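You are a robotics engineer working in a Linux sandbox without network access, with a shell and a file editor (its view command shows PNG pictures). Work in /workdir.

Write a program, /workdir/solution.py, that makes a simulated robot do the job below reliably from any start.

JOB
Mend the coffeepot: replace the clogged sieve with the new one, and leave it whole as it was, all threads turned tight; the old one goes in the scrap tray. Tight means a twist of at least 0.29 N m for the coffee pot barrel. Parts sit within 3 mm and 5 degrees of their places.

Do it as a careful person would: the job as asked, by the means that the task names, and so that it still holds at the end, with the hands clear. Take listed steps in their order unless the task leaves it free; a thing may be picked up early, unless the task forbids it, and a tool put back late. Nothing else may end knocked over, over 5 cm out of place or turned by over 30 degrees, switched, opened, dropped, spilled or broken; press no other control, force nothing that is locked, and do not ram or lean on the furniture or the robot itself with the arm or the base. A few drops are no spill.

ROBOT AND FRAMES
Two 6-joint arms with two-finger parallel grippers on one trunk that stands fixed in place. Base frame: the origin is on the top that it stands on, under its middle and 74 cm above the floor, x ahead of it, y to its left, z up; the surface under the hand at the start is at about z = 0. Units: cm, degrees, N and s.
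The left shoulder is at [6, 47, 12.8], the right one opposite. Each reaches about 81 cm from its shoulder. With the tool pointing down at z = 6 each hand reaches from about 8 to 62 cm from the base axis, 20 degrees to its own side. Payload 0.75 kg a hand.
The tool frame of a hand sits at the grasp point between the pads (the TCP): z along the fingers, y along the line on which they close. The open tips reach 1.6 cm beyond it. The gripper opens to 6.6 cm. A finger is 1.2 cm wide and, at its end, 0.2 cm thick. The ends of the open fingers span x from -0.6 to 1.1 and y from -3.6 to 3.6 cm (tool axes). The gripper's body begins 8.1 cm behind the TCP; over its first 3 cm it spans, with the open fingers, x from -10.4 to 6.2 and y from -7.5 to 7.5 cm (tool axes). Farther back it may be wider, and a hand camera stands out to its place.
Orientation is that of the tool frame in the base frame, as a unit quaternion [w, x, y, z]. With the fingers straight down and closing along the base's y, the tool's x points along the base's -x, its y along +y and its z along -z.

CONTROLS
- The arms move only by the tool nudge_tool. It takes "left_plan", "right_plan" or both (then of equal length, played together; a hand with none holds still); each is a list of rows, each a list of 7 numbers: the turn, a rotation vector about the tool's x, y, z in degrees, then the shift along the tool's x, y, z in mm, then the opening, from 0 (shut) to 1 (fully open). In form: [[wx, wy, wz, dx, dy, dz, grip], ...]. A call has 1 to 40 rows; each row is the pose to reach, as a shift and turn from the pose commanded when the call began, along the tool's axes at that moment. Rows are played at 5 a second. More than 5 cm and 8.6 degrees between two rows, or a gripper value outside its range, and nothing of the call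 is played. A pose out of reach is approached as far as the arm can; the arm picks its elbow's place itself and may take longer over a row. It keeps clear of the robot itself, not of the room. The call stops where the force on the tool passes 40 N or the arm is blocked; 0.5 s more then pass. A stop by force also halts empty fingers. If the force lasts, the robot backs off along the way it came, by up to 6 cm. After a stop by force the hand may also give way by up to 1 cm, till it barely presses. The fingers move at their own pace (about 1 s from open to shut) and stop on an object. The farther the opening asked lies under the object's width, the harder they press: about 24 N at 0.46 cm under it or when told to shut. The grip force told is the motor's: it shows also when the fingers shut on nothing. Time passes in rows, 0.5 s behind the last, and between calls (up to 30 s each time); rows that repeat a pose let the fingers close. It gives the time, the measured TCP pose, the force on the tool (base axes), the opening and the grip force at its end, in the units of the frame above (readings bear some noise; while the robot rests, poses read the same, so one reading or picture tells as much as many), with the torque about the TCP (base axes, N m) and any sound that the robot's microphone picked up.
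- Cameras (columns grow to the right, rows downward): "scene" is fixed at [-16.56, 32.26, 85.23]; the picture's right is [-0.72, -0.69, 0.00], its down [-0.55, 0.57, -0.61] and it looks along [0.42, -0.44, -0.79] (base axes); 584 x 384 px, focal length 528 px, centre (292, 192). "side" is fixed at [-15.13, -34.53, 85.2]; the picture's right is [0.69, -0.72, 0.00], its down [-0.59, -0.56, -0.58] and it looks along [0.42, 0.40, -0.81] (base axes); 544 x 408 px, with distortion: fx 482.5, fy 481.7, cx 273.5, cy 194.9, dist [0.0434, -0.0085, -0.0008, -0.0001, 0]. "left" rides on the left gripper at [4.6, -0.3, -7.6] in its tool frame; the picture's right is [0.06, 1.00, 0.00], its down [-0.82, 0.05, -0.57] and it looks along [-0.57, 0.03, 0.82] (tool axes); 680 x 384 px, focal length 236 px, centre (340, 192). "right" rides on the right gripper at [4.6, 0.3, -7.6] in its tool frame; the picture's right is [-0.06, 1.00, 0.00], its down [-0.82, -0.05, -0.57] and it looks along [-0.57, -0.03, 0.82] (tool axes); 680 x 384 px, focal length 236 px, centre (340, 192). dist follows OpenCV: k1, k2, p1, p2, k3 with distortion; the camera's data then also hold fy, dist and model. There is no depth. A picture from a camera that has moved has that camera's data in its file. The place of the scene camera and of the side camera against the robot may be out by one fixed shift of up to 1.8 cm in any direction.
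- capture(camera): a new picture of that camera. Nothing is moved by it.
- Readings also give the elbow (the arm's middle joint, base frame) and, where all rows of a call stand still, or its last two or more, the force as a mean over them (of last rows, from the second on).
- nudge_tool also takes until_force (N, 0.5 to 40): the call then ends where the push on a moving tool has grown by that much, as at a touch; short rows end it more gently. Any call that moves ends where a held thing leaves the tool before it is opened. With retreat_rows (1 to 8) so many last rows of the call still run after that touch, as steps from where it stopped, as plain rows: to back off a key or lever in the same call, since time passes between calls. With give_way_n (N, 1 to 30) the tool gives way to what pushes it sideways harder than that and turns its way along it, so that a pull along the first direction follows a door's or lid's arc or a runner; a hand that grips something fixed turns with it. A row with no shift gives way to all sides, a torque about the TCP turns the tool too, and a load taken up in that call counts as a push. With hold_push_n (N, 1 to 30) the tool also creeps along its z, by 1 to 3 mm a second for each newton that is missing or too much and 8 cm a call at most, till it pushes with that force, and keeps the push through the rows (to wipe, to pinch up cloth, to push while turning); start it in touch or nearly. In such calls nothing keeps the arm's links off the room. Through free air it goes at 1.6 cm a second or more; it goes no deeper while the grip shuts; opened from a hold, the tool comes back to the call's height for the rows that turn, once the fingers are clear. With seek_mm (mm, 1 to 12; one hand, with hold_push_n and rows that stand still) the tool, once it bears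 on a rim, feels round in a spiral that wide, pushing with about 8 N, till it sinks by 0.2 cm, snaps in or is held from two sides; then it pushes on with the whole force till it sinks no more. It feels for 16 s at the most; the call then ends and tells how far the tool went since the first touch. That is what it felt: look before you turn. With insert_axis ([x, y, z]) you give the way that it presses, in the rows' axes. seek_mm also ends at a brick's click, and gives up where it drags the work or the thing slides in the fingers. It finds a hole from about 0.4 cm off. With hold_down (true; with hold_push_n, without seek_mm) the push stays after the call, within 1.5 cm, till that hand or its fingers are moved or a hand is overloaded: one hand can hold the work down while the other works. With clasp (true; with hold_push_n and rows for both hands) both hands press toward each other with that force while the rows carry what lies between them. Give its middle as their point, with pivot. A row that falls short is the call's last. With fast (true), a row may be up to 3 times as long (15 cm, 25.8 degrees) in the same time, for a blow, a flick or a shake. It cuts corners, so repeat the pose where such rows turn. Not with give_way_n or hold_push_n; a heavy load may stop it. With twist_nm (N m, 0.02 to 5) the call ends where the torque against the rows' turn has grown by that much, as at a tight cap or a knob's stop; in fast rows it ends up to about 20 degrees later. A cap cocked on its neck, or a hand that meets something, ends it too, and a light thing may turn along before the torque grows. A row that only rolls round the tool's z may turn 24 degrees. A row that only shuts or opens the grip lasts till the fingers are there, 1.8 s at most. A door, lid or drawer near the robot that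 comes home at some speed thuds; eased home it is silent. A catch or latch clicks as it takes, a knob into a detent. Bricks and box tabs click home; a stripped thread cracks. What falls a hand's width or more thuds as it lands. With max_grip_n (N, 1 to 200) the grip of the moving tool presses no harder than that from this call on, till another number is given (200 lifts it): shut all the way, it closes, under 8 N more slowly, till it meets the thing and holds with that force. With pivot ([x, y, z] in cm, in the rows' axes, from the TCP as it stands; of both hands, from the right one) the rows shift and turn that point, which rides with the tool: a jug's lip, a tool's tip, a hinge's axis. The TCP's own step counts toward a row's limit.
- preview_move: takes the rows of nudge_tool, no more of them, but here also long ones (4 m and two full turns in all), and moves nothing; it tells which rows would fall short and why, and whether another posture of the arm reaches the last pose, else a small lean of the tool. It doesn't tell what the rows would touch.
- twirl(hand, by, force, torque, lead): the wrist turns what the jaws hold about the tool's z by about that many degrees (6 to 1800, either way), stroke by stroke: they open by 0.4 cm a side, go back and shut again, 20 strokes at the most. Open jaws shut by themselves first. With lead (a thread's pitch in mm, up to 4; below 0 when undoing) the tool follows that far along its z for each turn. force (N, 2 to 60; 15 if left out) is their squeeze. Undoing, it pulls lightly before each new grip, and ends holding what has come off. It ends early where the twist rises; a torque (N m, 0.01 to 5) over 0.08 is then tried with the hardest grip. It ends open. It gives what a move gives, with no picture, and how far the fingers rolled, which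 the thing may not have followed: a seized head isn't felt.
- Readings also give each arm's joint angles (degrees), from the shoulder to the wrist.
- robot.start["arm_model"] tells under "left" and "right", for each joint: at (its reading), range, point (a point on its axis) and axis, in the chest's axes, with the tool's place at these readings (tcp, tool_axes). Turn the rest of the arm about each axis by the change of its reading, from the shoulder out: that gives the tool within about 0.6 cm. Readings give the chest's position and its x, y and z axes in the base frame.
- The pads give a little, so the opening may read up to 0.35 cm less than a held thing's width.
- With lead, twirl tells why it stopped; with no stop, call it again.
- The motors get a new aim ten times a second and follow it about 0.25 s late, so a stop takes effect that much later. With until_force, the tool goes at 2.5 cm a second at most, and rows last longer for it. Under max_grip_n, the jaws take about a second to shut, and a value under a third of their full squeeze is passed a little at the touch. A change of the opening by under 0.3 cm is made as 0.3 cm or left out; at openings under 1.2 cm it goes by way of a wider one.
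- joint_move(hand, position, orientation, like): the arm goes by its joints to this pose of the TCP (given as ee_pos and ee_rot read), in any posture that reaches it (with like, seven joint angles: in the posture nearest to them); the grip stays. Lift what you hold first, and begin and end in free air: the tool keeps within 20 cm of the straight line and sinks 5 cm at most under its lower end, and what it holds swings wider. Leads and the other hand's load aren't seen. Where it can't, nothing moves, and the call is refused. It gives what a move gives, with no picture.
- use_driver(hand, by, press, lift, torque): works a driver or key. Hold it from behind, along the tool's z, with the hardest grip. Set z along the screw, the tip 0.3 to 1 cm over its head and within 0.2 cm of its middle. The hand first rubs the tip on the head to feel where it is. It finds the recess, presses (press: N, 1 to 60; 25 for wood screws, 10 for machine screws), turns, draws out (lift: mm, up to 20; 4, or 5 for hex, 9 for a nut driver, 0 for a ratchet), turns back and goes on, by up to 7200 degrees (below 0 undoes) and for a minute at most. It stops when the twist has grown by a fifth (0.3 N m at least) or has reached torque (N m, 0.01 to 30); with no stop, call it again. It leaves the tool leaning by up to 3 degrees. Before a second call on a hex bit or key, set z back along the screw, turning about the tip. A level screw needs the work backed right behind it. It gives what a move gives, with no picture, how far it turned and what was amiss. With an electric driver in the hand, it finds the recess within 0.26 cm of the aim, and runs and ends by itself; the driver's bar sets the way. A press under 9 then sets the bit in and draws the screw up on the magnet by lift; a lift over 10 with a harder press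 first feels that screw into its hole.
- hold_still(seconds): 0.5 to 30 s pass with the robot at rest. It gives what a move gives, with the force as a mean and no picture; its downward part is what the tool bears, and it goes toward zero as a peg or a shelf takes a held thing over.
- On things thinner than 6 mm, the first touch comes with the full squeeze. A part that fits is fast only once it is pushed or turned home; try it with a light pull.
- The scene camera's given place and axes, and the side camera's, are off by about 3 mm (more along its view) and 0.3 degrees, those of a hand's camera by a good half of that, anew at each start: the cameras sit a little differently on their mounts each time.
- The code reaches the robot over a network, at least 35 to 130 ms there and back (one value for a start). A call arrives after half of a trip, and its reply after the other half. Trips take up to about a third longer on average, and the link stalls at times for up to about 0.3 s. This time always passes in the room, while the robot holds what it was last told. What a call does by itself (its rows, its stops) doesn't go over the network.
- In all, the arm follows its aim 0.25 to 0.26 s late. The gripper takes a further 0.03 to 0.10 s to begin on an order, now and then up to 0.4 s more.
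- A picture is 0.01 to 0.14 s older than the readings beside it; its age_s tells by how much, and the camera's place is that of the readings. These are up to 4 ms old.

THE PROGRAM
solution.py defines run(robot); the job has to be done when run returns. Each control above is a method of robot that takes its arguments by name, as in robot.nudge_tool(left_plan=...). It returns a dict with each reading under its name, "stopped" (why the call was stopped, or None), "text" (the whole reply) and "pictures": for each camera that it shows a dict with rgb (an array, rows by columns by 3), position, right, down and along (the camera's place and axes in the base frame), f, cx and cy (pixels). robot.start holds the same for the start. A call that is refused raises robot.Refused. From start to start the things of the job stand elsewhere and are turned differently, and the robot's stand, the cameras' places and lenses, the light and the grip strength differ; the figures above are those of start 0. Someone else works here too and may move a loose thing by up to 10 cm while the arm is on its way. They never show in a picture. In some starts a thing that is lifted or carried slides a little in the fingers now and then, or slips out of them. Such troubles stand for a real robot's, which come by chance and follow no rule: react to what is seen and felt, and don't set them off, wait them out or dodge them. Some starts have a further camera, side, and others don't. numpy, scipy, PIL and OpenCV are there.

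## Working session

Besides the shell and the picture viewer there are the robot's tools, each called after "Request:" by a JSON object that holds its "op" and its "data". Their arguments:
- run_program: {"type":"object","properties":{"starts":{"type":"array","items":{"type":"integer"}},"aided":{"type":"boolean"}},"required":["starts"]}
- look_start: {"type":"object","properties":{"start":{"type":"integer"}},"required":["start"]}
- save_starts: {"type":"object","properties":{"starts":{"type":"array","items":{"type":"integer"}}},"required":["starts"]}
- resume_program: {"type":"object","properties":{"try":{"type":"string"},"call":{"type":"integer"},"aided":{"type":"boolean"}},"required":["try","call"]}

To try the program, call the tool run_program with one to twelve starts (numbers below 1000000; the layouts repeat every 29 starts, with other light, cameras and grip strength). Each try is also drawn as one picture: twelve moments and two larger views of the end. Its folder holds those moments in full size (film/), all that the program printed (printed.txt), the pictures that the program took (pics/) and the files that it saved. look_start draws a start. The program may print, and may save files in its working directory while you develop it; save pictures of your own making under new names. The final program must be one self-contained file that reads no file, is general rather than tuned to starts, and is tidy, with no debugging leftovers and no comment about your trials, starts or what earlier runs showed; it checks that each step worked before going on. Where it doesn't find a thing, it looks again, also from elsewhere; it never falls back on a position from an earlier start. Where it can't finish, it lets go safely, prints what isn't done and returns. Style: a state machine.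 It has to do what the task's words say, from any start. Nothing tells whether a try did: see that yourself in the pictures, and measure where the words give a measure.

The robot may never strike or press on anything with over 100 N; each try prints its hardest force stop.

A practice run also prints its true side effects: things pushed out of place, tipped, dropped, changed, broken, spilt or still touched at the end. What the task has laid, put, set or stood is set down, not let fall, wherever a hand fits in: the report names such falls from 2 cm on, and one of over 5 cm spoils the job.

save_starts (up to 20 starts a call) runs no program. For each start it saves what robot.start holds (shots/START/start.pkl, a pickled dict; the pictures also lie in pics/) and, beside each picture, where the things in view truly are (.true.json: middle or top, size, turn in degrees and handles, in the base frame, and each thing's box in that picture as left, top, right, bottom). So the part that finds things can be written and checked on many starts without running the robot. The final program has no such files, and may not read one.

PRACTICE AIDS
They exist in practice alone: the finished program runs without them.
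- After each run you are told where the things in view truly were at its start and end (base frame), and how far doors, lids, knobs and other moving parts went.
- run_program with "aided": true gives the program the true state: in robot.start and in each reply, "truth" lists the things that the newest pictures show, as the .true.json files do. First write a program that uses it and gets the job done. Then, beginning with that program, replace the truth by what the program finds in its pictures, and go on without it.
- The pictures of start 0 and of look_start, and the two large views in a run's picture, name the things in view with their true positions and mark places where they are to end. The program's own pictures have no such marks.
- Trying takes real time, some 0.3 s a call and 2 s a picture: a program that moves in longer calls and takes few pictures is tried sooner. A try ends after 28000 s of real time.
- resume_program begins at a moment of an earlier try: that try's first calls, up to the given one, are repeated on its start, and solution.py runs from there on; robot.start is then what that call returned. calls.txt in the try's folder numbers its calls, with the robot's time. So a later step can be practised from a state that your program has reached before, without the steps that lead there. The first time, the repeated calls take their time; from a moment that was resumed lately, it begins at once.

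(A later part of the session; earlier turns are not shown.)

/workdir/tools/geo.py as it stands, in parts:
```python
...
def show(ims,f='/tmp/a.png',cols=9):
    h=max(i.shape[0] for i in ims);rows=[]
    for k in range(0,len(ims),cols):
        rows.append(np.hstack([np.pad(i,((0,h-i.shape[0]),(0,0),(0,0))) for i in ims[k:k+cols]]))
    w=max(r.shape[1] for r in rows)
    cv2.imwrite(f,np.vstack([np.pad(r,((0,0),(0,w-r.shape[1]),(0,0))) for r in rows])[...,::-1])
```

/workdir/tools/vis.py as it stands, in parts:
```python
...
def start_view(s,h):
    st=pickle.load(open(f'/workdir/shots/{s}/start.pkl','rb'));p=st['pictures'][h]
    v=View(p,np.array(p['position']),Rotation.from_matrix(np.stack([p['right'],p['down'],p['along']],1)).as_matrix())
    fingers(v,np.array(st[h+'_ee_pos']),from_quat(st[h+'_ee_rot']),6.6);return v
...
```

```bash
cd /workdir && cat src/00_head.py src/10_shapes.py src/20_vision.py
```

```text
import cv2
import numpy as np
from scipy.optimize import least_squares
from scipy.spatial.transform import Rotation

UP = np.array([0.0, 0.0, 1.0])
DOWN = np.diag([-1.0, 1.0, -1.0])


# ---------------------------------------------------------------- geometry

def unit(v):
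    return v / np.linalg.norm(v, axis=-1, keepdims=True)


def turn(rotvec):
    return Rotation.from_rotvec(rotvec, degrees=True).as_matrix()


def rotvec(matrix):
    return Rotation.from_matrix(matrix).as_rotvec(degrees=True)


def from_quat(q):
    return Rotation.from_quat([q[1], q[2], q[3], q[0]]).as_matrix()


def swing(a, b):
    """The smallest rotation that takes direction a to direction b."""
    axis = np.cross(a, b)
    size = np.linalg.norm(axis)
    return turn(axis / max(size, 1e-9) * np.degrees(np.arctan2(size, a @ b)))


def lean(axis):
    return np.degrees(np.arccos(np.clip(axis[2], -1, 1)))


def heading(degrees):
    return np.array([np.cos(np.radians(degrees)), np.sin(np.radians(degrees)), 0.0])


def bearing(v):
    return np.degrees(np.arctan2(v[1], v[0]))


def wrap(degrees):
    return (degrees + 180) % 360 - 180


def flat(v):
    return np.array([v[0], v[1], 0.0])


def gap(a, b):
    return np.hypot(a[0] - b[0], a[1] - b[1])


def tool_axes(yaw, pitch=0.0):
    """Fingers down, camera looking toward `yaw`, fingers raised that way by `pitch`."""
    return turn([0, 0, yaw]) @ turn([0, -pitch, 0]) @ DOWN


# ---------------------------------------------------------------- the parts

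# Kinds of edge, going outward: weights on the step in brightness, in greyness and on their sizes.
# Level metal mirrors the grey ceiling, upright metal the wooden table; knobs are black.
GREY_IN = (0, -1, 0.25, 0)
GREY_OUT = (0, 1, 0.25, 0)
DARK_IN = (0.6, 0, 0, 0)
ANY_EDGE = (0, 0, 0.5, 0.5)


class Shape:
    """A turned part, heights from its foot: edge rings, upright walls, and what blocks the view."""

    def __init__(self, rings=(), walls=(), solids=(), pivot=0.0):
        self.rings, self.walls, self.solids = list(rings), list(walls), list(solids)
        self.pivot = pivot

    def topped(self, other, z):
        return Shape(self.rings + [(r, h + z, kind) for r, h, kind in other.rings],
                     self.walls + [(r, a + z, b + z, kind) for r, a, b, kind in other.walls],
                     self.solids + [(a, b, h + z) for a, b, h in other.solids], other.pivot + z)


LID = Shape(rings=[(3.1, 0.8, GREY_IN), (2.7, 0.8, GREY_OUT), (1.85, 2.8, GREY_IN), (0.9, 4.45, DARK_IN)],
            solids=[(-1, 3.1, 0.8), (-1, 2.3, 1.9), (-1, 1.85, 2.8), (-1, 0.9, 3.6), (-1, 0.9, 4.45)], pivot=2.0)
BARREL = Shape(rings=[(3.0, 6.2, GREY_IN), (2.75, 6.2, DARK_IN)],
               solids=[(2.75, 3.0, z) for z in (2, 4, 6.2)], pivot=6.2)
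JUG = Shape(rings=[(3.42, 9.5, GREY_IN), (3.17, 9.5, DARK_IN)], solids=[(3.17, 3.42, 9.5)], pivot=9.5)
TAMPER = Shape(rings=[(2.6, 0.3, GREY_IN), (0.9, 7.75, DARK_IN)],
               solids=[(-1, 0.9, z) for z in (1, 2, 3, 4, 5, 6, 7, 7.75)], pivot=3.0)
SIEVE = Shape(rings=[(2.95, 0.3, GREY_IN), (0.55, 3.1, ANY_EDGE)], walls=[(0.55, 0.6, 2.9, ANY_EDGE)],
              solids=[(-1, 0.55, z) for z in (1, 2, 3.1)], pivot=0.3)
OPEN_POT = JUG.topped(BARREL, 8.6)
WHOLE_POT = OPEN_POT.topped(LID, 14.2)


# ---------------------------------------------------------------- vision

class View:
    """A picture with the place of its camera, as brightness and greyness channels."""

    def __init__(self, picture, origin, axes):
        self.rgb = picture["rgb"]
        self.origin, self.axes = origin, axes
        self.f = picture["f"]
        self.centre = np.array([picture["cx"], picture["cy"]]) - 0.5
        log = np.log(cv2.GaussianBlur(self.rgb.astype(np.float32), (0, 0), 0.7) + 15)
        self.log = log
        self.channels = np.dstack([log.mean(2), log[..., 2] - log[..., 0]])
        self.free = np.zeros(self.rgb.shape[:2], np.uint8)
        self.free[3:-3, 3:-3] = 1
        self.slopes = {}

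    def project(self, points):
        local = (points - self.origin) @ self.axes
        return local[..., :2] / np.maximum(local[..., 2:], 0.5) * self.f + self.centre

    def on_level(self, pixels, z):
        rays = np.c_[(pixels - self.centre) / self.f, np.ones(len(pixels))] @ self.axes.T
        return self.origin + rays * ((z - self.origin[2]) / np.minimum(rays[:, 2:], -1e-3))

    def hide(self, points, margin=3):
        hull = cv2.convexHull(np.round(self.project(points)).astype(np.int32))
        cv2.fillConvexPoly(self.free, hull, 0)
        cv2.polylines(self.free, [hull], True, 0, 2 * margin)

    def index(self, pixels):
        height, width = self.free.shape
        return (np.clip(pixels[..., 1] + 0.5, 0, height - 1).astype(int) * width
                + np.clip(pixels[..., 0] + 0.5, 0, width - 1).astype(int))

    def is_free(self, pixels):
        return self.free.ravel()[self.index(pixels)] > 0

    def sample(self, image, pixels):
        return cv2.remap(image, pixels.astype(np.float32), None, cv2.INTER_LINEAR,
                         borderMode=cv2.BORDER_REPLICATE)

    def slope(self, blur):
        """Per pixel: both channels' steps along the columns, then along the rows."""
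        if blur not in self.slopes:
            smooth = cv2.GaussianBlur(self.channels, (0, 0), blur)
            rows, columns = np.gradient(smooth, axis=(0, 1))
            self.slopes[blur] = (np.dstack([columns, rows]) * (1 + 1.5 * blur)).reshape(-1, 4)
        return self.slopes[blur]


class Outline:
    """The edges of a turned shape that a camera sees, as points about the shape's foot."""

    def __init__(self, shape, foot, axis, eye, count):
        frame = swing(UP, axis)
        eye = (eye - foot) @ frame
        points, outward, tangents, kinds, owner = [], [], [], [], []
        for number, (r, z, kind) in enumerate(shape.rings):
            angles = np.linspace(0, 2 * np.pi, max(8, int(count * min(1, r / 2))), endpoint=False)
            radial = np.c_[np.cos(angles), np.sin(angles), 0 * angles]
            points.append(radial * r + UP * z)
            outward.append(radial)
            tangents.append(np.cross(UP, radial))
            kinds += [kind] * len(angles)
            owner += [number] * len(angles)
        for number, (r, low, high, kind) in enumerate(shape.walls, len(shape.rings)):
            spread = np.degrees(np.arccos(min(1, r / max(np.hypot(*eye[:2]), 1e-3))))
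            heights = np.linspace(low, high, max(2, int(count * (high - low) / 25)))
            for side in (-1, 1) if spread > 10 else ():
                radial = heading(bearing(eye) + side * spread)
                points.append(radial * r + UP * heights[:, None])
                outward.append(np.tile(radial, (len(heights), 1)))
                tangents.append(np.tile(UP, (len(heights), 1)))
                kinds += [kind] * len(heights)
                owner += [number] * len(heights)
        points = np.vstack(points)
        seen = np.ones(len(points), bool)
        radius = np.hypot(points[:, 0], points[:, 1])
        for inner, outer, z in shape.solids:
            share = (z - points[:, 2]) / (eye[2] - points[:, 2])
            crossing = np.linalg.norm((points + (eye - points) * share[:, None])[:, :2], axis=1)
            clear = np.where(radius < inner + 0.01, crossing < inner - 0.05, crossing > outer + 0.05)
            seen &= clear | (share < 0.004)
        self.points = points[seen] @ frame.T
        self.outward = np.vstack(outward)[seen] @ frame.T
        self.tangents = np.vstack(tangents)[seen] @ frame.T
        self.kinds = np.array(kinds, np.float32)[seen]
        self.owner = np.array(owner)[seen]

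    def normals(self, view, foot):
        pixels = view.project(foot + self.points)
        along = unit(view.project(foot + self.points + 0.01 * self.tangents) - pixels + 1e-9)
        normals = along[:, ::-1] * [1, -1]
        out = view.project(foot + self.points + 0.01 * self.outward) - pixels
        return pixels, normals * np.sign((normals * out).sum(1))[:, None]


def response(steps, kinds):
    """How well outward steps of brightness and greyness suit each kind of edge."""
    bright, grey = steps[..., 0], steps[..., 1]
    return (kinds[..., 0] * bright + kinds[..., 1] * grey
            + kinds[..., 2] * np.abs(bright) + kinds[..., 3] * np.abs(grey))


def rate(view, shape, feet, axis, blur, count=24):
    """Scores many places for a shape at once; they lie within a few cm of each other."""
    middle = feet.mean(0)
    outline = Outline(shape, middle, axis, view.origin, count)
    if len(outline.points) < 6:
        return np.zeros(len(feet))
    normals = outline.normals(view, middle)[1].astype(np.float32)
    index = view.index(view.project((feet[:, None] + outline.points).astype(np.float32)))
    slopes = view.slope(blur)[index]
    across = slopes[..., :2] * normals[:, :1] + slopes[..., 2:] * normals[:, 1:]
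    along = slopes[..., :2] * normals[:, 1:] - slopes[..., 2:] * normals[:, :1]
    value = response(across, outline.kinds) - 0.7 * response(np.abs(along), np.abs(outline.kinds))
    free = view.free.ravel()[index]
    return (np.tanh(value / 0.15) * free).sum(1) / (0.7 * free.sum(1) + 0.3 * len(normals))


def grid(middle, reach, step):
    axes = [np.arange(-np.round(r / s), np.round(r / s) + 1) * s for r, s in zip(reach, step)]
    return middle + np.stack(np.meshgrid(*axes), -1).reshape(-1, 3)


class Sighting:
    """Where a shape's foot is, where its axis points and how well its edges were met."""

    def __init__(self, foot, axis, score=0.0, certainty=None):
        self.foot, self.axis, self.score, self.certainty = foot, axis, score, certainty

    def at(self, height):
        return self.foot + self.axis * height


def match_edges(view, outline, foot, width):
    """For each outline point: the offset of the best edge along its normal, and its weight."""
    pixels, normals = outline.normals(view, foot)
    offsets = np.arange(-width - 1.5, width + 1.6, 0.5)
    profile = view.sample(view.channels, pixels[:, None] + normals[:, None] * offsets[:, None])
    value = response(profile[:, 4:] - profile[:, :-4], outline.kinds[:, None])
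    offsets = offsets[2:-2]
    best = (value * np.exp(-0.5 * (offsets / width) ** 2))[:, 1:-1].argmax(1) + 1
    before, peak, after = (value[np.arange(len(best)), best + k] for k in (-1, 0, 1))
    shift = np.clip(0.5 * (before - after) / np.minimum(before - 2 * peak + after, -1e-4), -1, 1)
    free = view.is_free(pixels)
    weight = np.clip((peak - 0.03) / 0.12, 0, 1) * free
    return pixels, normals, offsets[best] + 0.5 * shift, weight, free


def refine(view, shape, foot, axis, sigma_z, sigma_tilt, widths=(3, 2, 1.5, 1.5, 1.5)):
    """Fits a shape to the edges near it; height and tilt are held by the given spreads."""
    prior = 1 / np.array([3.0, 3.0, sigma_z, *[np.radians(sigma_tilt)] * 2]) ** 2
    state = np.zeros(5)
    pivot, first_axis = foot + axis * shape.pivot, axis
    for width in widths:
        outline = Outline(shape, foot, axis, view.origin, 96)
        if len(outline.points) < 10:
            return Sighting(foot, axis)
        pixels, normals, offset, weight, free = match_edges(view, outline, foot, width)
        arms = outline.points - axis * shape.pivot
        motions = [np.eye(3)[k] for k in range(3)] + [np.cross(np.eye(3)[k], arms) for k in range(2)]
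        slope = np.stack([((view.project(foot + outline.points + 1e-3 * m) - pixels) * normals).sum(1)
                          for m in motions], 1) * 1e3
        step = np.zeros(5)
        for _ in range(4):
            close = 1 / (1 + ((offset - slope @ step) / (0.4 * width)) ** 2)
            certainty = slope.T @ (slope * (weight * close)[:, None])
            step = np.linalg.solve(certainty + np.diag(prior),
                                   slope.T @ (weight * close * offset) - prior * state)
        state += step
        axis = turn([*np.degrees(state[3:]), 0]) @ first_axis
        foot = pivot + state[:3] - axis * shape.pivot
    score = (weight * close).sum() / (0.7 * free.sum() + 0.3 * len(free))
    return Sighting(foot, axis, score, certainty)


def locate(view, shape, foot, axis=UP, reach=1.5, sigma_z=0.3, sigma_tilt=1.0):
    """Finds a shape within `reach` of where it is thought to be."""
    distance = np.linalg.norm(foot + axis * shape.pivot - view.origin)
    pixel = distance / view.f
    tiles = grid(foot, [reach - 2 if reach > 3 else 0] * 2 + [0], [4, 4, 1])
    span = 2.0 if reach > 3 else reach
    found = []
    for tile in tiles:
        feet = grid(tile, [span, span, 1.5 * sigma_z], [2.5 * pixel, 2.5 * pixel, 10 * pixel])
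        scores = rate(view, shape, feet, axis, 1.3)
        for _ in range(2):
            best = scores.argmax()
            found.append((scores[best], feet[best]))
            scores[np.linalg.norm((feet - feet[best])[:, :2], axis=1) < 0.5] = -1
    found.sort(key=lambda item: -item[0])
    sightings = []
    for _, place in found[:4]:
        feet = grid(place, [4 * pixel, 4 * pixel, 8 * pixel], [pixel, pixel, 4 * pixel])
        place = feet[rate(view, shape, feet, axis, 0.6).argmax()]
        place = place + (view.origin - place) * (foot[2] - place[2]) / (view.origin[2] - place[2]) * (sigma_z < 0.1)
        sightings.append(refine(view, shape, place, axis, sigma_z, sigma_tilt))
    return max(sightings, key=lambda s: s.score)
```

```bash
cd /workdir && cat dev/base.py && cat tools/vis.py
```

```text
import numpy as np, pickle, cv2
from scipy.spatial.transform import Rotation as Rot
np.set_printoptions(precision=2,suppress=True,linewidth=200)
def qR(q): return Rot.from_quat([q[1],q[2],q[3],q[0]]).as_matrix()
def rv(v): return Rot.from_rotvec(v,degrees=True).as_matrix()
def vr(R): return Rot.from_matrix(R).as_rotvec(degrees=True)
DOWN=np.diag([-1.,1,-1])
def ori(yaw=0,pitch=0,roll=0): return rv([0,0,yaw])@rv([0,-pitch,0])@DOWN@rv([0,0,roll])
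LOG=[]
OUT=open('out.txt','w')
def say(*a): print(*a,file=OUT,flush=True)
def save(): pickle.dump(LOG,open('log.pkl','wb'))
def truth(o): return {t['name']:t for t in o['truth']}
J=[0,1,3,4,5,6]
KAP=.85;BAND=np.array([.15,1.1,.5,.12,.22,.2]); SAG=np.array([0,-.45,0,0,0,0])
class Arm:
    def __init__(s,robot,n,dq):
        s.r=robot;s.n=n;s.dq=np.array(dq,float)
        m=robot.start['arm_model'][n] if 'arm_model' in robot.start else MODEL[n]
        s.q0=np.array(m['at'])[J]
        s.pt=np.array(m['point'])[J]+[0,0,12.8]; s.ax=np.array(m['axis'])[J]; s.ax/=np.linalg.norm(s.ax,axis=1)[:,None]
        s.p0=np.array(m['tcp'])+[0,0,12.8]; s.R0=Rot.from_matrix(np.array(m['tool_axes']).T).as_matrix()
        s.e=np.zeros(6);s.stuck=np.zeros(6);s.b=BAND.copy();s.g=1 if robot.start[n+'_width']>6.4 else 0;s.read(robot.start)
    def fk(s,q,jac=False):
        R=np.eye(3);t=np.zeros(3);A=[];P=[]
        Rs=rv(s.ax*(q-s.q0)[:,None])
        for i in range(6):
            A.append(R@s.ax[i]);P.append(R@s.pt[i]+t)
            t=t+R@(s.pt[i]-Rs[i]@s.pt[i]);R=R@Rs[i]
        p=R@s.p0+t
        if jac:
            A=np.array(A);return p,R@s.R0,np.r_[np.cross(A,p-np.array(P)).T*np.pi/180,A.T]
        return p,R@s.R0
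    def ik(s,p,R,q):
        q=np.array(q,float)
        for k in range(30):
            pp,RR,Jm=s.fk(q,True)
            e=np.r_[p-pp,vr(R@RR.T)]
            if np.abs(e).max()<1e-3:break
            d=np.linalg.solve(Jm.T@Jm+1e-5*np.eye(6),Jm.T@e); q+=d/max(1,np.abs(d).max()/15)
        return q
    def read(s,o):
        s.o=o
        q=np.array(o[s.n+'_joint angles'])[J];p,R,Jm=s.fk(q,True)
        W=1/np.array([.01,.01,.01,.04,.04,.04]);A=Jm*W[:,None]
        s.q=q+np.linalg.solve(A.T@A+np.eye(6)/.035**2,A.T@(W*np.r_[np.array(o[s.n+'_ee_pos'])-p,vr(qR(o[s.n+'_ee_rot'])@R.T)]))
        s.p,s.R=s.fk(s.q+s.dq)
        s.w=o[s.n+'_width']
    def play(s,qs,g=None,tag='',hold=0,p=None,R=None,**k):
        g=s.g if g is None else g
        q0=s.q;e0=s.e;pc,Rc=s.fk(s.q+SAG+s.e)
        rows=[];e=s.e.copy();d=np.zeros(6);mark=q0.copy()
        for q in qs:
            m=np.abs(q-mark)>.01
            d[m]=np.sign(q-mark)[m];mark[m]=q[m]
            e=np.where((d!=0)&(d*e<KAP*s.b),d*KAP*s.b,e)
            qc=q+SAG+e+np.where(s.stuck*d>0,d*.05,0);pp,RR=s.fk(qc)
            rows.append([float(x) for x in (*vr(Rc.T@RR),*(10*Rc.T@(pp-pc)),g)])
        rows+=[rows[-1]]*hold
        o=s.r.nudge_tool(**{s.n+'_plan':rows},**k)
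        s.g=g;s.read(o)
        e=qc-s.q-SAG
        moved=(s.q-q0)*d>np.maximum(.08,.4*np.minimum(np.abs(q-q0),1))
        s.stuck=np.where(moved,0,d)
        s.e=np.where(moved,d*s.b,e)
        if 'hold_push_n' in k or 'give_way_n' in k or o['stopped']: s.e=np.zeros(6);s.stuck=np.zeros(6)
        s.note(o,tag,p,R,q,dict(q0=q0,e0=e0,dc=qc-(q0+SAG+e0),d=d))
        return o
    def go(s,p=None,R=None,step=3,**k):
        R=s.R if R is None else R
        p=s.p if p is None else np.array(p,float)
        w=vr(R@s.R.T)
        n=int(max(1,np.ceil(np.linalg.norm(p-s.p)/step),np.ceil(np.linalg.norm(w)/6)))
        qs=[s.q]
        for i in range(1,n+1): qs.append(s.ik(s.p+(p-s.p)*i/n,rv(w*i/n)@s.R,qs[-1]+s.dq)-s.dq)
        return s.play(qs[1:],p=p,R=R,**k)
    def plan(s,p,R,wz=.15,wt=.5):
        pp,RR,Jm=s.fk(s.q+s.dq,True)
        W=1/np.array([.03,.03,wz,wt,wt,1.5]);A=Jm*W[:,None];b=W*np.r_[p-pp,vr(R@RR.T)]
        best=(b@b,np.zeros(6))
        for m in range(1,64):
            on=(m>>np.arange(6))&1>0
            x=np.zeros(6);x[on]=np.linalg.lstsq(A[:,on],b,rcond=None)[0]
            gap=np.maximum(s.b-np.sign(x)*s.e,0)[on]
            c=((A@x-b)**2).sum()+((gap/.7)**2).sum()+.1*on.sum()
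            if c<best[0]:best=(c,x)
        return best[1]
    def trim(s,p,R,step=.5,tag='trim',wz=.15,wt=.5,**k):
        x=s.plan(p,R,wz,wt)
        if not x.any(): return None
        n=int(np.ceil(np.linalg.norm(p-s.p)/step))
        return s.play([s.q+x*(i+1)/n for i in range(n)],p=p,R=R,tag=tag,**k) 
    def fine(s,p,R,tol=.05,n=5,tag='fine',**k):
        if np.linalg.norm(p-s.p)>1.5 or np.linalg.norm(vr(R@s.R.T))>3: s.go(p,R,tag='go')
        for i in range(n):
            if np.linalg.norm((s.p-p)*[1,1,.25])<tol or s.trim(p,R,tag=tag,**k) is None:break
    def grip(s,g,**k):
        s.g=g
        o=s.r.nudge_tool(**{s.n+'_plan':[[0,0,0,0,0,0,g]]*2},**k);s.read(o);s.note(o,'grip')
    def call(s,name,**k):
        o=getattr(s.r,name)(**k);s.read(o);s.e=np.zeros(6);s.note(o,name);return o
    def note(s,o,tag='',p=None,R=None,q=None,x={}):
        LOG.append(dict(kind='move',hand=s.n,p=s.p,R=s.R,o=o,tag=tag,q=s.q,qd=q,e=s.e,**x))
        extra=[l for l in o['text'].split('\n') if not l.startswith(('left_','right_','chest','time_s','left joints','right joints'))]
        say(len(LOG),tag,s.n[0],o['time_s'],'p',s.p,'z',(s.R[:2,2]*57.3).round(1),('err %s'%(s.p-p) if p is not None else ''),'F',o[s.n+'_ft_force'],'T',o[s.n+'_wrist_torque'],'w',o[s.n+'_width'],o[s.n+'_grip_force'],o['stopped'] or '',extra or '')
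    def look(s,tag='',cam=None):
        o=s.r.capture(camera=cam or s.n)
        LOG.append(dict(kind='pic',hand=s.n,cam=cam or s.n,p=s.p,R=s.R,o={**s.o,**o},tag=tag,q=s.q))
        say(len(LOG),'pic',tag,cam or s.n,' '.join('%s%s y%d t%d'%(t['name'].replace('coffee ','').replace('pot ','')[:4],t['centre'],t['yaw'],t['tilt']) for t in o.get('truth',[]) if 'tilt' in t and not any(x in t['name'] for x in('leaf','board','tray'))).replace(', ',','))
        return o
MODEL={'left': {'at': [49.91, 7.99, 0.0, 66.22, 0.04, 106.51, 49.89], 'range': [[-175.0, 175.0], [-104.0, 70.0], [0.0, 0.0], [2.0, 178.0], [-175.0, 175.0], [-105.0, 126.0], [-175.0, 175.0]], 'point': [[6.0, 47.0, -4.8], [6.0, 47.0, 0.0], [6.0, 47.0, 0.0], [12.48, 39.3, 28.89], [24.88, 24.58, 34.33], [31.07, 17.21, 37.05], [30.98, 17.31, 26.58]], 'axis': [[0.0, 0.0, -1.0], [0.765, 0.644, 0.0], [0.0, 0.0, 0.0], [0.765, 0.644, 0.0], [-0.6197, 0.7362, -0.2721], [0.7652, 0.6438, -0.0007], [0.0086, -0.0092, 0.9999]], 'slides': [False, False, False, False, False, False, False], 'tcp': [30.91, 17.4, 17.08], 'tool_axes': [[-1.0, -0.0002, 0.0078], [-0.0002, 1.0, 0.0092], [-0.0078, 0.0092, -0.9999]]}, 'right': {'at': [61.46, 33.62, 0.0, 25.66, 0.01, 121.49, 61.4], 'range': [[-175.0, 175.0], [-104.0, 70.0], [0.0, 0.0], [2.0, 178.0], [-175.0, 175.0], [-105.0, 126.0], [-175.0, 175.0]], 'point': [[6.0, -47.0, -4.8], [6.0, -47.0, 0.0], [6.0, -47.0, 0.0], [16.3, -28.05, 21.69], [24.52, -12.95, 31.9], [28.63, -5.39, 37.01], [28.56, -5.52, 26.54]], 'axis': [[0.0, 0.0, 1.0], [-0.8785, 0.4777, 0.0], [0.0, 0.0, 0.0], [-0.8785, 0.4777, 0.0], [0.4107, 0.7552, 0.5108], [-0.8785, 0.4777, 0.0001], [-0.0065, -0.0117, -0.9999]], 'slides': [False, False, False, False, False, False, False], 'tcp': [28.5, -5.63, 17.04], 'tool_axes': [[-1.0, -0.0003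, 0.0057], [-0.0004, 0.9999, -0.0117], [-0.0057, -0.0117, -0.9999]]}}
import sys,pickle,json,glob,time
exec(''.join(open('/workdir/src/'+f).read() for f in ['00_head.py','10_shapes.py','20_vision.py']))
from geo import pics,cam,show,load
np.set_printoptions(precision=2,suppress=True,linewidth=200)
def fingers(v,p,R,w):
    for sg in (-1,1):
        P=np.array([[.8,0,1.7],[-.4,0,1.7],[.8,.3,1.7],[-2,.2,-4],[2.1,.2,-4],[2.1,3,-4],[-2,6,-5]])*[1,sg,1]+[0,sg*w/2,0]
        v.hide(p+P@R.T)
def view_of(e):
    c=cam(e);v=View(e['o']['pictures'][e['cam']],c[0],c[1]);fingers(v,e['p'],e['R'],e['o'][e['cam']+'_width']);return v
def start_view(s,h):
    st=pickle.load(open(f'/workdir/shots/{s}/start.pkl','rb'));p=st['pictures'][h]
    v=View(p,np.array(p['position']),Rotation.from_matrix(np.stack([p['right'],p['down'],p['along']],1)).as_matrix())
    fingers(v,np.array(st[h+'_ee_pos']),from_quat(st[h+'_ee_rot']),6.6);return v
def start_truth(s):
    T={}
    for f in glob.glob(f'/workdir/shots/{s}/pics/*.true.json'):
        j=json.load(open(f));j=j['things'] if isinstance(j,dict) and 'things' in j else j
        for t in j:T[t['name']]=t
    return T
def draw(v,shape,s,size=380,txt=''):
    o=Outline(shape,s.foot,s.axis,v.origin,48);u=v.project(s.foot+o.points)
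    lo=u.min(0);hi=u.max(0);h=int(max(hi-lo)/2*1.15+6);c=np.round((lo+hi)/2).astype(int)
    M=np.array([[size/(2*h),0,0],[0,size/(2*h),0]]);M[:,2]=size/2-M[0,0]*c
    im=cv2.warpAffine(v.rgb,M,(size,size),flags=cv2.INTER_CUBIC);im=((im/255)**.75*255).astype(np.uint8)
    for q,f in zip(u@M[:,:2].T+M[:,2],v.is_free(u)): cv2.circle(im,(int(round(q[0])),int(round(q[1]))),1,(255,0,0) if f else (0,0,255),-1)
    cv2.putText(im,txt+' %.2f'%s.score,(3,14),0,.5,(255,255,0));return im
def joint(items,shape,fix,iters=8,sz=.5,st=4):
    """items: [view,foot,axis]; fix: set of (ring,'r'/'z')"""
    n=len(shape.rings)
    for it in range(iters):
        wd=2.5 if it<3 else 1.5
        H=np.eye(2*n)*1.;b=np.zeros(2*n);sc=[];per=np.zeros((n,2))
        for k,(v,f,a) in enumerate(items):
            s=refine(v,shape,f,a,sz,st,widths=(wd,wd));items[k][1:]=s.foot,s.axis;sc.append(s.score)
            o=Outline(shape,s.foot,s.axis,v.origin,96);px,nr,off,w,fr=match_edges(v,o,s.foot,wd)
            keep=o.owner<n
            mo=[np.eye(3)[k] for k in range(3)]+[np.cross(np.eye(3)[k],o.points-s.axis*shape.pivot) for k in range(2)]
            for j in range(n): mo+=[o.outward*(o.owner==j)[:,None],s.axis*(o.owner==j)[:,None]]
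            Jm=np.stack([((v.project(s.foot+o.points+1e-3*m)-px)*nr).sum(1) for m in mo],1)*1e3
            w=w/(1+(off/(.5*wd))**2);A=Jm.T@(Jm*w[:,None]);g=Jm.T@(w*off)
            for j in range(n): per[j]+=w[o.owner==j].sum(),fr[o.owner==j].sum()
            Ai=np.linalg.inv(A[:5,:5]+np.diag([.1,.1,.1,10,10]))
            H+=A[5:,5:]-A[5:,:5]@Ai@A[:5,5:];b+=g[5:]-A[5:,:5]@Ai@g[:5]
        for j,c in fix: H[2*j+(c=='z'),2*j+(c=='z')]+=1e9
        d=np.linalg.solve(H,b)
        old=shape.rings;shape.rings=[(r+d[2*j],z+d[2*j+1],kk) for j,(r,z,kk) in enumerate(old)]
        for (r0,z0,_),(r1,z1,_) in zip(old,shape.rings):
            shape.solids=[(r1 if abs(a-r0)<1e-6 else a,r1 if abs(b_-r0)<1e-6 else b_,z1 if abs(z-z0)<1e-6 and (abs(a-r0)<1e-6 or abs(b_-r0)<1e-6) else z) for a,b_,z in shape.solids]
    sd=np.sqrt(np.diag(np.linalg.inv(H)))
    for j,(r,z,k) in enumerate(shape.rings): print('ring %d r %.3f z %.3f (+-%.3f %.3f) hit %.2f'%(j,r,z,sd[2*j],sd[2*j+1],per[j,0]/max(per[j,1],1)),k)
    print('scores',np.array(sc))
```

```bash
cd /workdir && cat tools/geo.py tools/mont.py tools/ba.py; ls runs; ls runs/007_start0 runs/007_start0/pics; cat dev/e1.py dev/e2.py dev/e3.py dev/e4.py dev/e5.py
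```

```text
import sys; sys.path.insert(0,'/workdir/tools')
from kin import *
import cv2
np.set_printoptions(precision=2,suppress=True,linewidth=200)
def load(run): return pickle.load(open(f'/workdir/runs/{run}/log.pkl','rb'))
def pics(run): return {i+1:e for i,e in enumerate(load(run)) if e['kind']=='pic'}
def cam(e):
    h=e['cam'];p=e['o']['pictures'][h]
    Rc=Rot.from_matrix(np.stack([p['right'],p['down'],p['along']],1)).as_matrix()
    Rm=qR(e['o'][h+'_ee_rot']);pm=np.array(e['o'][h+'_ee_pos'])
    D=e['R']@Rm.T
    return e['p']+D@(p['position']-pm),D@Rc,p['f'],p['rgb']
def proj(c,P):
    q=(np.asarray(P)-c[0])@c[1];return q[...,:2]/q[...,2:]*c[2]+[339.5,191.5]
def rect(c,o,u,v,ur,vr_,s=40,gamma=1):
    a=np.arange(ur[0],ur[1],1/s);b=np.arange(vr_[1],vr_[0],-1/s)
    P=np.array(o)+a[None,:,None]*np.array(u)+b[:,None,None]*np.array(v)
    m=proj(c,P).astype(np.float32);im=cv2.remap(c[3],m[...,0],m[...,1],cv2.INTER_CUBIC)
    im=((im/255)**gamma*255).astype(np.uint8)
    ov=im.copy()
    for x in range(int(np.ceil(ur[0])),int(ur[1])+1):
        X=int((x-ur[0])*s);cv2.line(ov,(X,0),(X,len(b)),(0,255,255),1);cv2.putText(im,str(x),(X+2,12),0,.4,(255,255,0))
    for y in range(int(np.ceil(vr_[0])),int(vr_[1])+1):
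        Y=int((vr_[1]-y)*s);cv2.line(ov,(0,Y),(len(a),Y),(0,255,255),1);cv2.putText(im,str(y),(2,Y-2),0,.4,(255,255,0))
    return cv2.addWeighted(im,.75,ov,.25,0)
def show(ims,f='/tmp/a.png',cols=9):
    h=max(i.shape[0] for i in ims);rows=[]
    for k in range(0,len(ims),cols):
        rows.append(np.hstack([np.pad(i,((0,h-i.shape[0]),(0,0),(0,0))) for i in ims[k:k+cols]]))
    w=max(r.shape[1] for r in rows)
    cv2.imwrite(f,np.vstack([np.pad(r,((0,0),(0,w-r.shape[1]),(0,0))) for r in rows])[...,::-1])
import sys
from PIL import Image, ImageDraw
# usage: mont.py out scale cols [--rot] [--crop l,t,r,b] files...
a=sys.argv[1:]; out=a[0]; sc=float(a[1]); cols=int(a[2]); a=a[3:]
rot=False;crop=None
while a[0].startswith('--'):
    if a[0]=='--rot': rot=True;a=a[1:]
    elif a[0]=='--crop': crop=tuple(map(int,a[1].split(',')));a=a[2:]
ims=[]
for f in a:
    im=Image.open(f).convert('RGB')
    if crop: im=im.crop(crop)
    if rot: im=im.rotate(180)
    im=im.resize((int(im.width*sc),int(im.height*sc)),Image.BICUBIC)
    ImageDraw.Draw(im).text((2,2),'/'.join(f.split('/')[-3:]).replace('/pics','').replace('.png',''),fill=(255,255,0))
    ims.append(im)
w=max(i.width for i in ims);h=max(i.height for i in ims)
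M=Image.new('RGB',(w*cols,h*((len(ims)+cols-1)//cols)))
for k,i in enumerate(ims): M.paste(i,(k%cols*w,k//cols*h))
M.save(out)
import sys; sys.path.insert(0,'/workdir/tools')
from kin import *
import cv2
from scipy.optimize import least_squares
from scipy.sparse import lil_matrix
np.set_printoptions(precision=2,suppress=True,linewidth=200)
def camR(p): return Rot.from_matrix(np.stack([p['right'],p['down'],p['along']],1)).as_matrix()
def bundle(L):
    st=L[0]['o'];T={t['name']:t for t in st['truth']}
    last=None
    for e in L:
        if e['kind']=='pic': e['o']={**last,**e['o']}
        else: last=e['o']
    pics=[e for e in L if e['kind']=='pic' and e['cam'] in('left','right')]
    P=[e['o']['pictures'][e['cam']] for e in pics]
    sift=cv2.SIFT_create(1500,contrastThreshold=0.02)
    F=[];E=[]
    for p in P:
        g=cv2.cvtColor(p['rgb'],cv2.COLOR_RGB2GRAY)
        dark=cv2.morphologyEx((cv2.GaussianBlur(g,(0,0),1.5)<48).astype(np.uint8),cv2.MORPH_OPEN,np.ones((9,9)))
        m=1-cv2.dilate(dark,np.ones((13,13)))
        F.append(sift.detectAndCompute(g,m))
        im=cv2.GaussianBlur(p['rgb'].astype(np.float32),(0,0),.7)
        gr=(im[...,1]-im[...,0])/(im.sum(2)+30)
        mk=(gr>0.0).astype(np.uint8); mk&=(im[...,1]>im[...,2]*1.08); mk=cv2.morphologyEx(mk,cv2.MORPH_OPEN,np.ones((3,3)))
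        n,lab,stt,_=cv2.connectedComponentsWithStats(mk)
        pts=np.zeros((0,2))
        if n>1:
            k=1+np.argmax(stt[1:,4])
            if stt[k,4]>1500:
                big=cv2.resize((lab==k).astype(np.float32),None,fx=4,fy=4)>.5
                c=max(cv2.findContours(big.astype(np.uint8),cv2.RETR_EXTERNAL,cv2.CHAIN_APPROX_NONE)[0],key=len)[::24,0]
                c=(c+.5)/4
                ok=(c[:,0]>3)&(c[:,0]<676)&(c[:,1]>3)&(c[:,1]<380);c=c[ok]
                pts=c[m[c[:,1].astype(int),c[:,0].astype(int)]>0]
        E.append(pts)
    par={}
    def find(a):
        while par.setdefault(a,a)!=a:a=par[a]
        return a
    bf=cv2.BFMatcher()
    for i in range(len(P)):
        for j in range(i):
            if F[i][1] is None or F[j][1] is None: continue
            ms=[a for a,b in bf.knnMatch(F[i][1],F[j][1],k=2) if a.distance<.7*b.distance]
            if len(ms)<12:continue
            a=np.float32([F[i][0][m.queryIdx].pt for m in ms]);b=np.float32([F[j][0][m.trainIdx].pt for m in ms])
            H,inl=cv2.findHomography(a,b,cv2.RANSAC,2.)
            if inl is None or inl.sum()<12:continue
            for m,k in zip(ms,inl[:,0]):
                if k: par[find((i,m.queryIdx))]=find((j,m.trainIdx))
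    tr={}
    for a in list(par):tr.setdefault(find(a),[]).append(a)
    tr=[t for t in tr.values() if len(t)>=3 and len({a[0] for a in t})==len(t)]
    tr.sort(key=len,reverse=True)
    cnt=np.zeros(len(P));keep=[]
    for t in tr:
        if min(cnt[a[0]] for a in t)<60:
            keep.append(t)
            for a in t:cnt[a[0]]+=1
    C=np.array([p['position'] for p in P]);Rs=np.array([camR(p) for p in P]);f=np.array([p['f'] for p in P])
    lf=T['coffee pot leaflet'];yaw=np.radians(lf['yaw']+90);nrm=np.array([np.cos(yaw)*.89,np.sin(yaw)*.89,-.45]);p0=np.array(lf['centre'])-3*np.array([np.cos(yaw),np.sin(yaw),0])
    X=[];ob=[]
    for t in keep:
        xs=[]
        for i,k in t:
            u=np.array(F[i][0][k].pt)+.5;d=Rs[i]@np.r_[(u-[340,192])/f[i],1];s=nrm@(p0-C[i])/(nrm@d);xs.append(C[i]+s*d)
        x=np.median(xs,0)
        if np.linalg.norm(x-p0)>26 or x[2]<0 or x[2]>26: continue
        for i,k in t: ob.append((i,len(X),*(np.array(F[i][0][k].pt)+.5)))
        X.append(x)
    X=np.array(X);ob=np.array(ob);oi=ob[:,0].astype(int);oj=ob[:,1].astype(int)
    ei=np.concatenate([[i]*len(e) for i,e in enumerate(E)]).astype(int);eu=np.concatenate(E)
    bd=T['coffee pot board'];n=len(P)
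    def res(x):
        c=x[:6*n].reshape(n,6);Rr=Rot.from_rotvec(c[:,3:],degrees=True).as_matrix()@Rs;Cc=C+c[:,:3]
        XX=x[6*n+1:].reshape(-1,3)
        q=np.einsum('ni,nij->nj',XX[oj]-Cc[oi],Rr[oi]);r1=(q[:,:2]/q[:,2:]*f[oi,None]+[340,192]-ob[:,2:]).ravel()
        d=np.einsum('nij,nj->ni',Rr[ei],np.c_[(eu-[340,192])/f[ei,None],np.ones(len(ei))]);s=(.8-Cc[ei,2])/d[:,2]
        w=Cc[ei,:2]+s[:,None]*d[:,:2]-bd['centre'][:2];a=np.radians(bd['yaw']+x[6*n])
        w=np.abs(w@np.array([[np.cos(a),-np.sin(a)],[np.sin(a),np.cos(a)]]))-7.5
        r2=(np.linalg.norm(np.maximum(w,0),axis=1)+np.minimum(w.max(1),0)-1)*f[ei]/s
        return np.r_[r1,r2,c[:,:3].ravel()*.1,c[:,3:].ravel()*.02,x[6*n]*10]
    x=np.r_[np.zeros(6*n+1),X.ravel()]
    m=len(res(x));S=lil_matrix((m,len(x)),dtype=int)
    for k in range(len(ob)):
        S[2*k:2*k+2,6*oi[k]:6*oi[k]+6]=1;S[2*k:2*k+2,6*n+1+3*oj[k]:6*n+4+3*oj[k]]=1
    o=2*len(ob)
    for k in range(len(ei)):S[o+k,6*ei[k]:6*ei[k]+6]=1;S[o+k,6*n]=1
    o+=len(ei)
    for k in range(n):
        S[o+3*k:o+3*k+3,6*k:6*k+3]=1;S[o+3*n+3*k:o+3*n+3*k+3,6*k+3:6*k+6]=1
    S[-1,6*n]=1
    from scipy.optimize._numdiff import approx_derivative, group_columns
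    from scipy.sparse import diags, identity
    from scipy.sparse.linalg import spsolve
    gp=group_columns(S);lam=1e-2
    for sc in [8]*6+[3]*6+[1]*8+[.6]*8:
        r=res(x);Jm=approx_derivative(res,x,method='2-point',abs_step=1e-5,sparsity=(S,gp))
        w=1/(1+(r/sc)**2);w[o:]=1
        H=(Jm.T@diags(w)@Jm).tocsc();x=x-spsolve(H+lam*identity(len(x)),Jm.T@(w*r))
    r=res(x);print('median',np.median(np.abs(r[:2*len(ob)])),np.median(np.abs(r[2*len(ob):o])),len(X))
    c=x[:6*n].reshape(n,6);out=[]
    for i,e in enumerate(pics):
        h=e['cam'];tcp=np.array(e['o'][h+'_ee_pos']);dR=Rot.from_rotvec(c[i,3:],degrees=True).as_matrix()
        dt=C[i]+c[i,:3]+dR@(tcp-C[i])-tcp
        q=np.array(e['o'][h+'_joint angles'])[J];k=Kin(st,h);Rm=qR(e['o'][h+'_ee_rot']);qm=k.ik(tcp,Rm,q)
        dq=k.ik(tcp+dt,dR@Rm,q)-qm
        print(e['tag'].ljust(6),h[0],(oi==i).sum(),(ei==i).sum(),tcp,'dtcp',dt,'drot',c[i,3:],'dq',dq)
        out.append((h,q,dt,c[i,3:],dq,(oi==i).sum(),(ei==i).sum()))
    return out
if __name__=='__main__':
    for f in sys.argv[1:]: pickle.dump(bundle(pickle.load(open(f+'/log.pkl','rb'))),open(f+'/ba.pkl','wb'))
003_start0
004_start0
004_start22
005_start0
006_start0
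007_start0
008_start0
009_start0
009_start22
009_start5
010_start22
011_start0
011_start22
012_start0
013_start0
runs/007_start0:
calls.txt
film
film.png
log.pkl
out.txt
pics
printed.txt
solution.py

runs/007_start0/pics:
104_right.json
104_right.png
110_right.json
110_right.png
112_left.json
112_left.png
115_left.json
115_left.png
116_right.json
116_right.png
120_left.json
120_left.png
def run(robot):
    L=Arm(robot,'left');R=Arm(robot,'right')
    LOG.append(dict(kind='start',o=robot.start))
    R.go([28,-30,30],ori())
    c=np.array([27,8,24.])
    L.go(c,ori())
    for ax in range(3):
        e=np.eye(3)[ax]
        for v in [.3,.6,.9,1.2,1.5,1.2,.9,.6,.3,0,-.3,-.6,-.9,-1.2,-1.5,-1,-.5,0]:
            L.go(c+e*v,tag=f'step{ax}')
    for k in range(4):
        L.note(robot.hold_still(seconds=2),'still')
    for ax in range(3):
        for v in [.5,1,2,3,2,1,0,-1,-2,-3,-1.5,0]:
            L.go(c,Rot.from_rotvec(np.eye(3)[ax]*v,degrees=True).as_matrix()@ori(),tag=f'rot{ax}')
    for ax in range(3):
        for sg in (1,-1):
            L.go(c+np.eye(3)[ax]*3*sg); L.go(c,tag='appr'); L.look('appr')
    for ax in range(3):
        for sg in (1,-1):
            L.go(c,Rot.from_rotvec(np.eye(3)[ax]*8*sg,degrees=True).as_matrix()@ori()); L.go(c,ori(),tag='apprR'); L.look('apprR')
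    for p in ([20,10,24],[20,20,24],[30,20,24],[20,30,24],[22,24,14],[24,16,10],[18,2,24]):
        if p[1]<10: L.go([20,18,24])
        L.go(p,ori()); L.look('grid')
    L.go([24,14,24])
    for yaw in (-90,-45,45,90):
        L.go(L.p,ori(yaw)); L.look('yaw')
    L.go([24,35,30],ori())
    for p in ([20,-10,24],[28,-10,24],[20,0,24],[20,-20,14]):
        R.go(p,ori()); R.look('grid')
    save()
def run(robot):
    LOG.append(dict(kind='start',o=robot.start))
    L=Arm(robot,'left',[-1.3,-1.25,.1,2.1,-.15,2.2]);R=Arm(robot,'right',[.2,1,-2.3,-2.1,2.3,-.3])
    try:
        R.go([26,-14,14],ori(90,55))
        c=np.array([28.3,4.5,0]);Z=np.array([0,0,1.]);D=ori()
        L.fine(c+Z*24,D);L.look('lid')
        L.fine(c+Z*18.8,D);L.look('lid');R.look('side')
        L.grip(0);L.look('held')
        L.go(c+Z*21,D,step=.5);R.look('side');L.go(c+Z*25,D,step=1);L.look('held');R.look('side')
        a=np.array([17,16,0.])
        L.go(a+Z*25,D);L.fine(a+Z*6.,D);L.look('held')
        for z in (5.2,4.9,4.6,4.3,4.0): L.go(a+Z*z,D,contact=True,tag='down')
        L.grip(1);L.go(a+Z*10,D);L.look('lid on table');L.go(a+Z*24,D)
        L.fine(c+Z*24,D);L.look('press');R.look('side')
        L.fine(c+Z*20,D);L.look('press')
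    finally: save()
def run(robot):
    LOG.append(dict(kind='start',o=robot.start))
    L=Arm(robot,'left',[-1.3,-1.25,.1,2.1,-.15,2.2]);R=Arm(robot,'right',[.2,1,-2.3,-2.1,2.3,-.3])
    try:
        c=np.array([28.4,4.35,0]);Z=np.array([0,0,1.]);D=ori();X=np.array([.3,0,0])
        L.grip(.55);L.fine(c+X+Z*16.6,D,comp=.8,n=3);L.look('tamper');R.look('side')
        L.grip(0);L.look('held')
        L.go(c+X+Z*24.5,D,step=.7);L.look('held');R.look('side')
        a=np.array([16,26,0.])
        L.go(a+Z*24,D);L.fine(a+Z*10.5,D,n=2);L.look('held')
        L.go(a+Z*7.5,D,step=.3,until_force=6)
        L.grip(.55);L.go(a+Z*15,D);L.grip(1);L.look('tamper on table');L.go(a+Z*24,D)
        L.fine(c+X+Z*22,D,n=2);L.look('barrel')
        L.fine(c+X+Z*17.5,D,n=2);L.look('barrel')
        L.go([26,14,24],D)
        R.go([24,-18,20],ori(0,0))
        L.go([24,8,24],ori(-90,30)); L.go([24,4,24],ori(-90,50));L.look('gripper')
        R.grip(0);L.look('gripper')
        R.go([24,-18,20],ori(90,0));L.look('gripper')
        R.grip(1);L.look('gripper')
        L.go([26,14,24],D)
    finally: save()
def run(robot):
    LOG.append(dict(kind='start',o=robot.start))
    L=Arm(robot,'left',[-1.3,-1.25,.1,2.1,-.15,2.2]);R=Arm(robot,'right',[.2,1,-2.3,-2.1,4.3,-.3])
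    try:
        c=np.array([28.4,4.35,0]);Z=np.array([0,0,1.]);D=ori();X=np.array([.3,0,0])
        a=np.radians(-59);u=np.array([np.cos(a),np.sin(a),0]);H=ori(121,58)
        g=c+u*7.1+Z*6.8
        R.go(g-H[:,2]*8,H);R.fine(g-H[:,2]*4,H,n=2);R.look('handle');R.grip(.55)
        R.fine(g,H,n=3,comp=.8);R.look('handle')
        L.go([23,5,24],D);L.look('hold')
        R.grip(0);L.look('held');R.look('held')
        L.fine(c+Z*18,D,n=3,comp=.8);L.look('barrel')
    finally: save()
def run(robot):
    LOG.append(dict(kind='start',o=robot.start))
    L=Arm(robot,'left',[-1.3,-1.25,.1,2.1,-.15,2.2]);R=Arm(robot,'right',[.2,1,-2.3,-2.1,4.3,-.3])
    try:
        c=np.array([28.62,4.7,0]);Z=np.array([0,0,1.]);D=ori(-62)
        L.go(c+Z*20,D);L.look('above');L.fine(c+Z*17.9,D,n=3);L.look('above')
        L.trim(c+Z*16.8,D,tag='down');L.look('around')
        if L.p[2]>17.15: return
        L.go(c+Z*15.1,D,step=.6);L.look('around')
        L.grip(0);L.look('grip');L.look('grip','side')
        o=L.call('twirl',hand='left',by=-360,force=30,lead=-2);say(o['text']);L.look('tw1');L.look('tw1','side')
        o=L.call('twirl',hand='left',by=-720,force=30,lead=-2);say(o['text']);L.look('tw2');L.look('tw2','side')
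    finally: save()
```

View /workdir/start0/pics/000_scene.png

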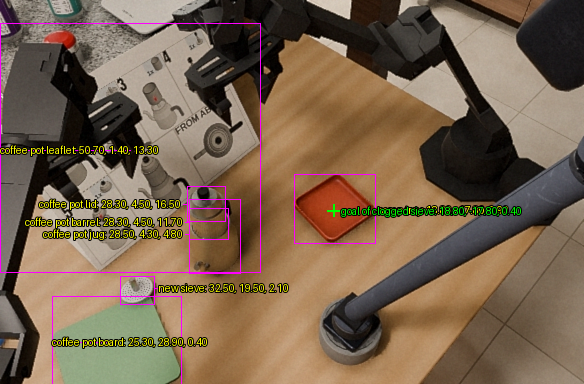

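View /workdir/start0/pics/000_left.png

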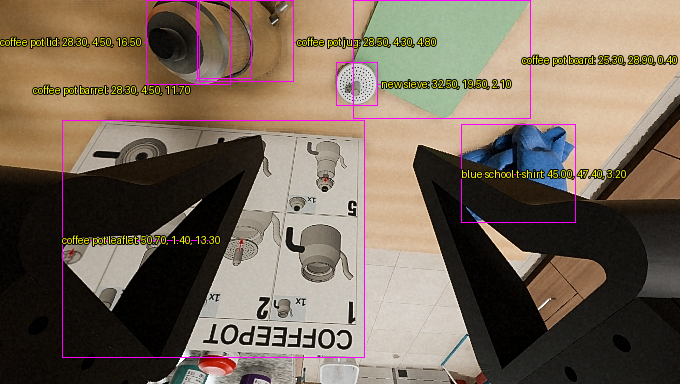

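```bash
cd /workdir && cat > /tmp/f.py <<'E'
from vis import *
ims=[]
for s,h in [(0,'left'),(1,'left'),(2,'right'),(3,'right'),(4,'left'),(5,'right')]:
    v=start_view(s,h)
    for x0 in (215,395):
        im=cv2.resize(v.rgb[120:200,x0:x0+70],None,fx=5,fy=5,interpolation=cv2.INTER_CUBIC)
        ims.append(((im/255)**.55*255).astype(np.uint8))
show(ims,cols=4)
E
./py /tmp/f.py
```

```text
(no output)
```

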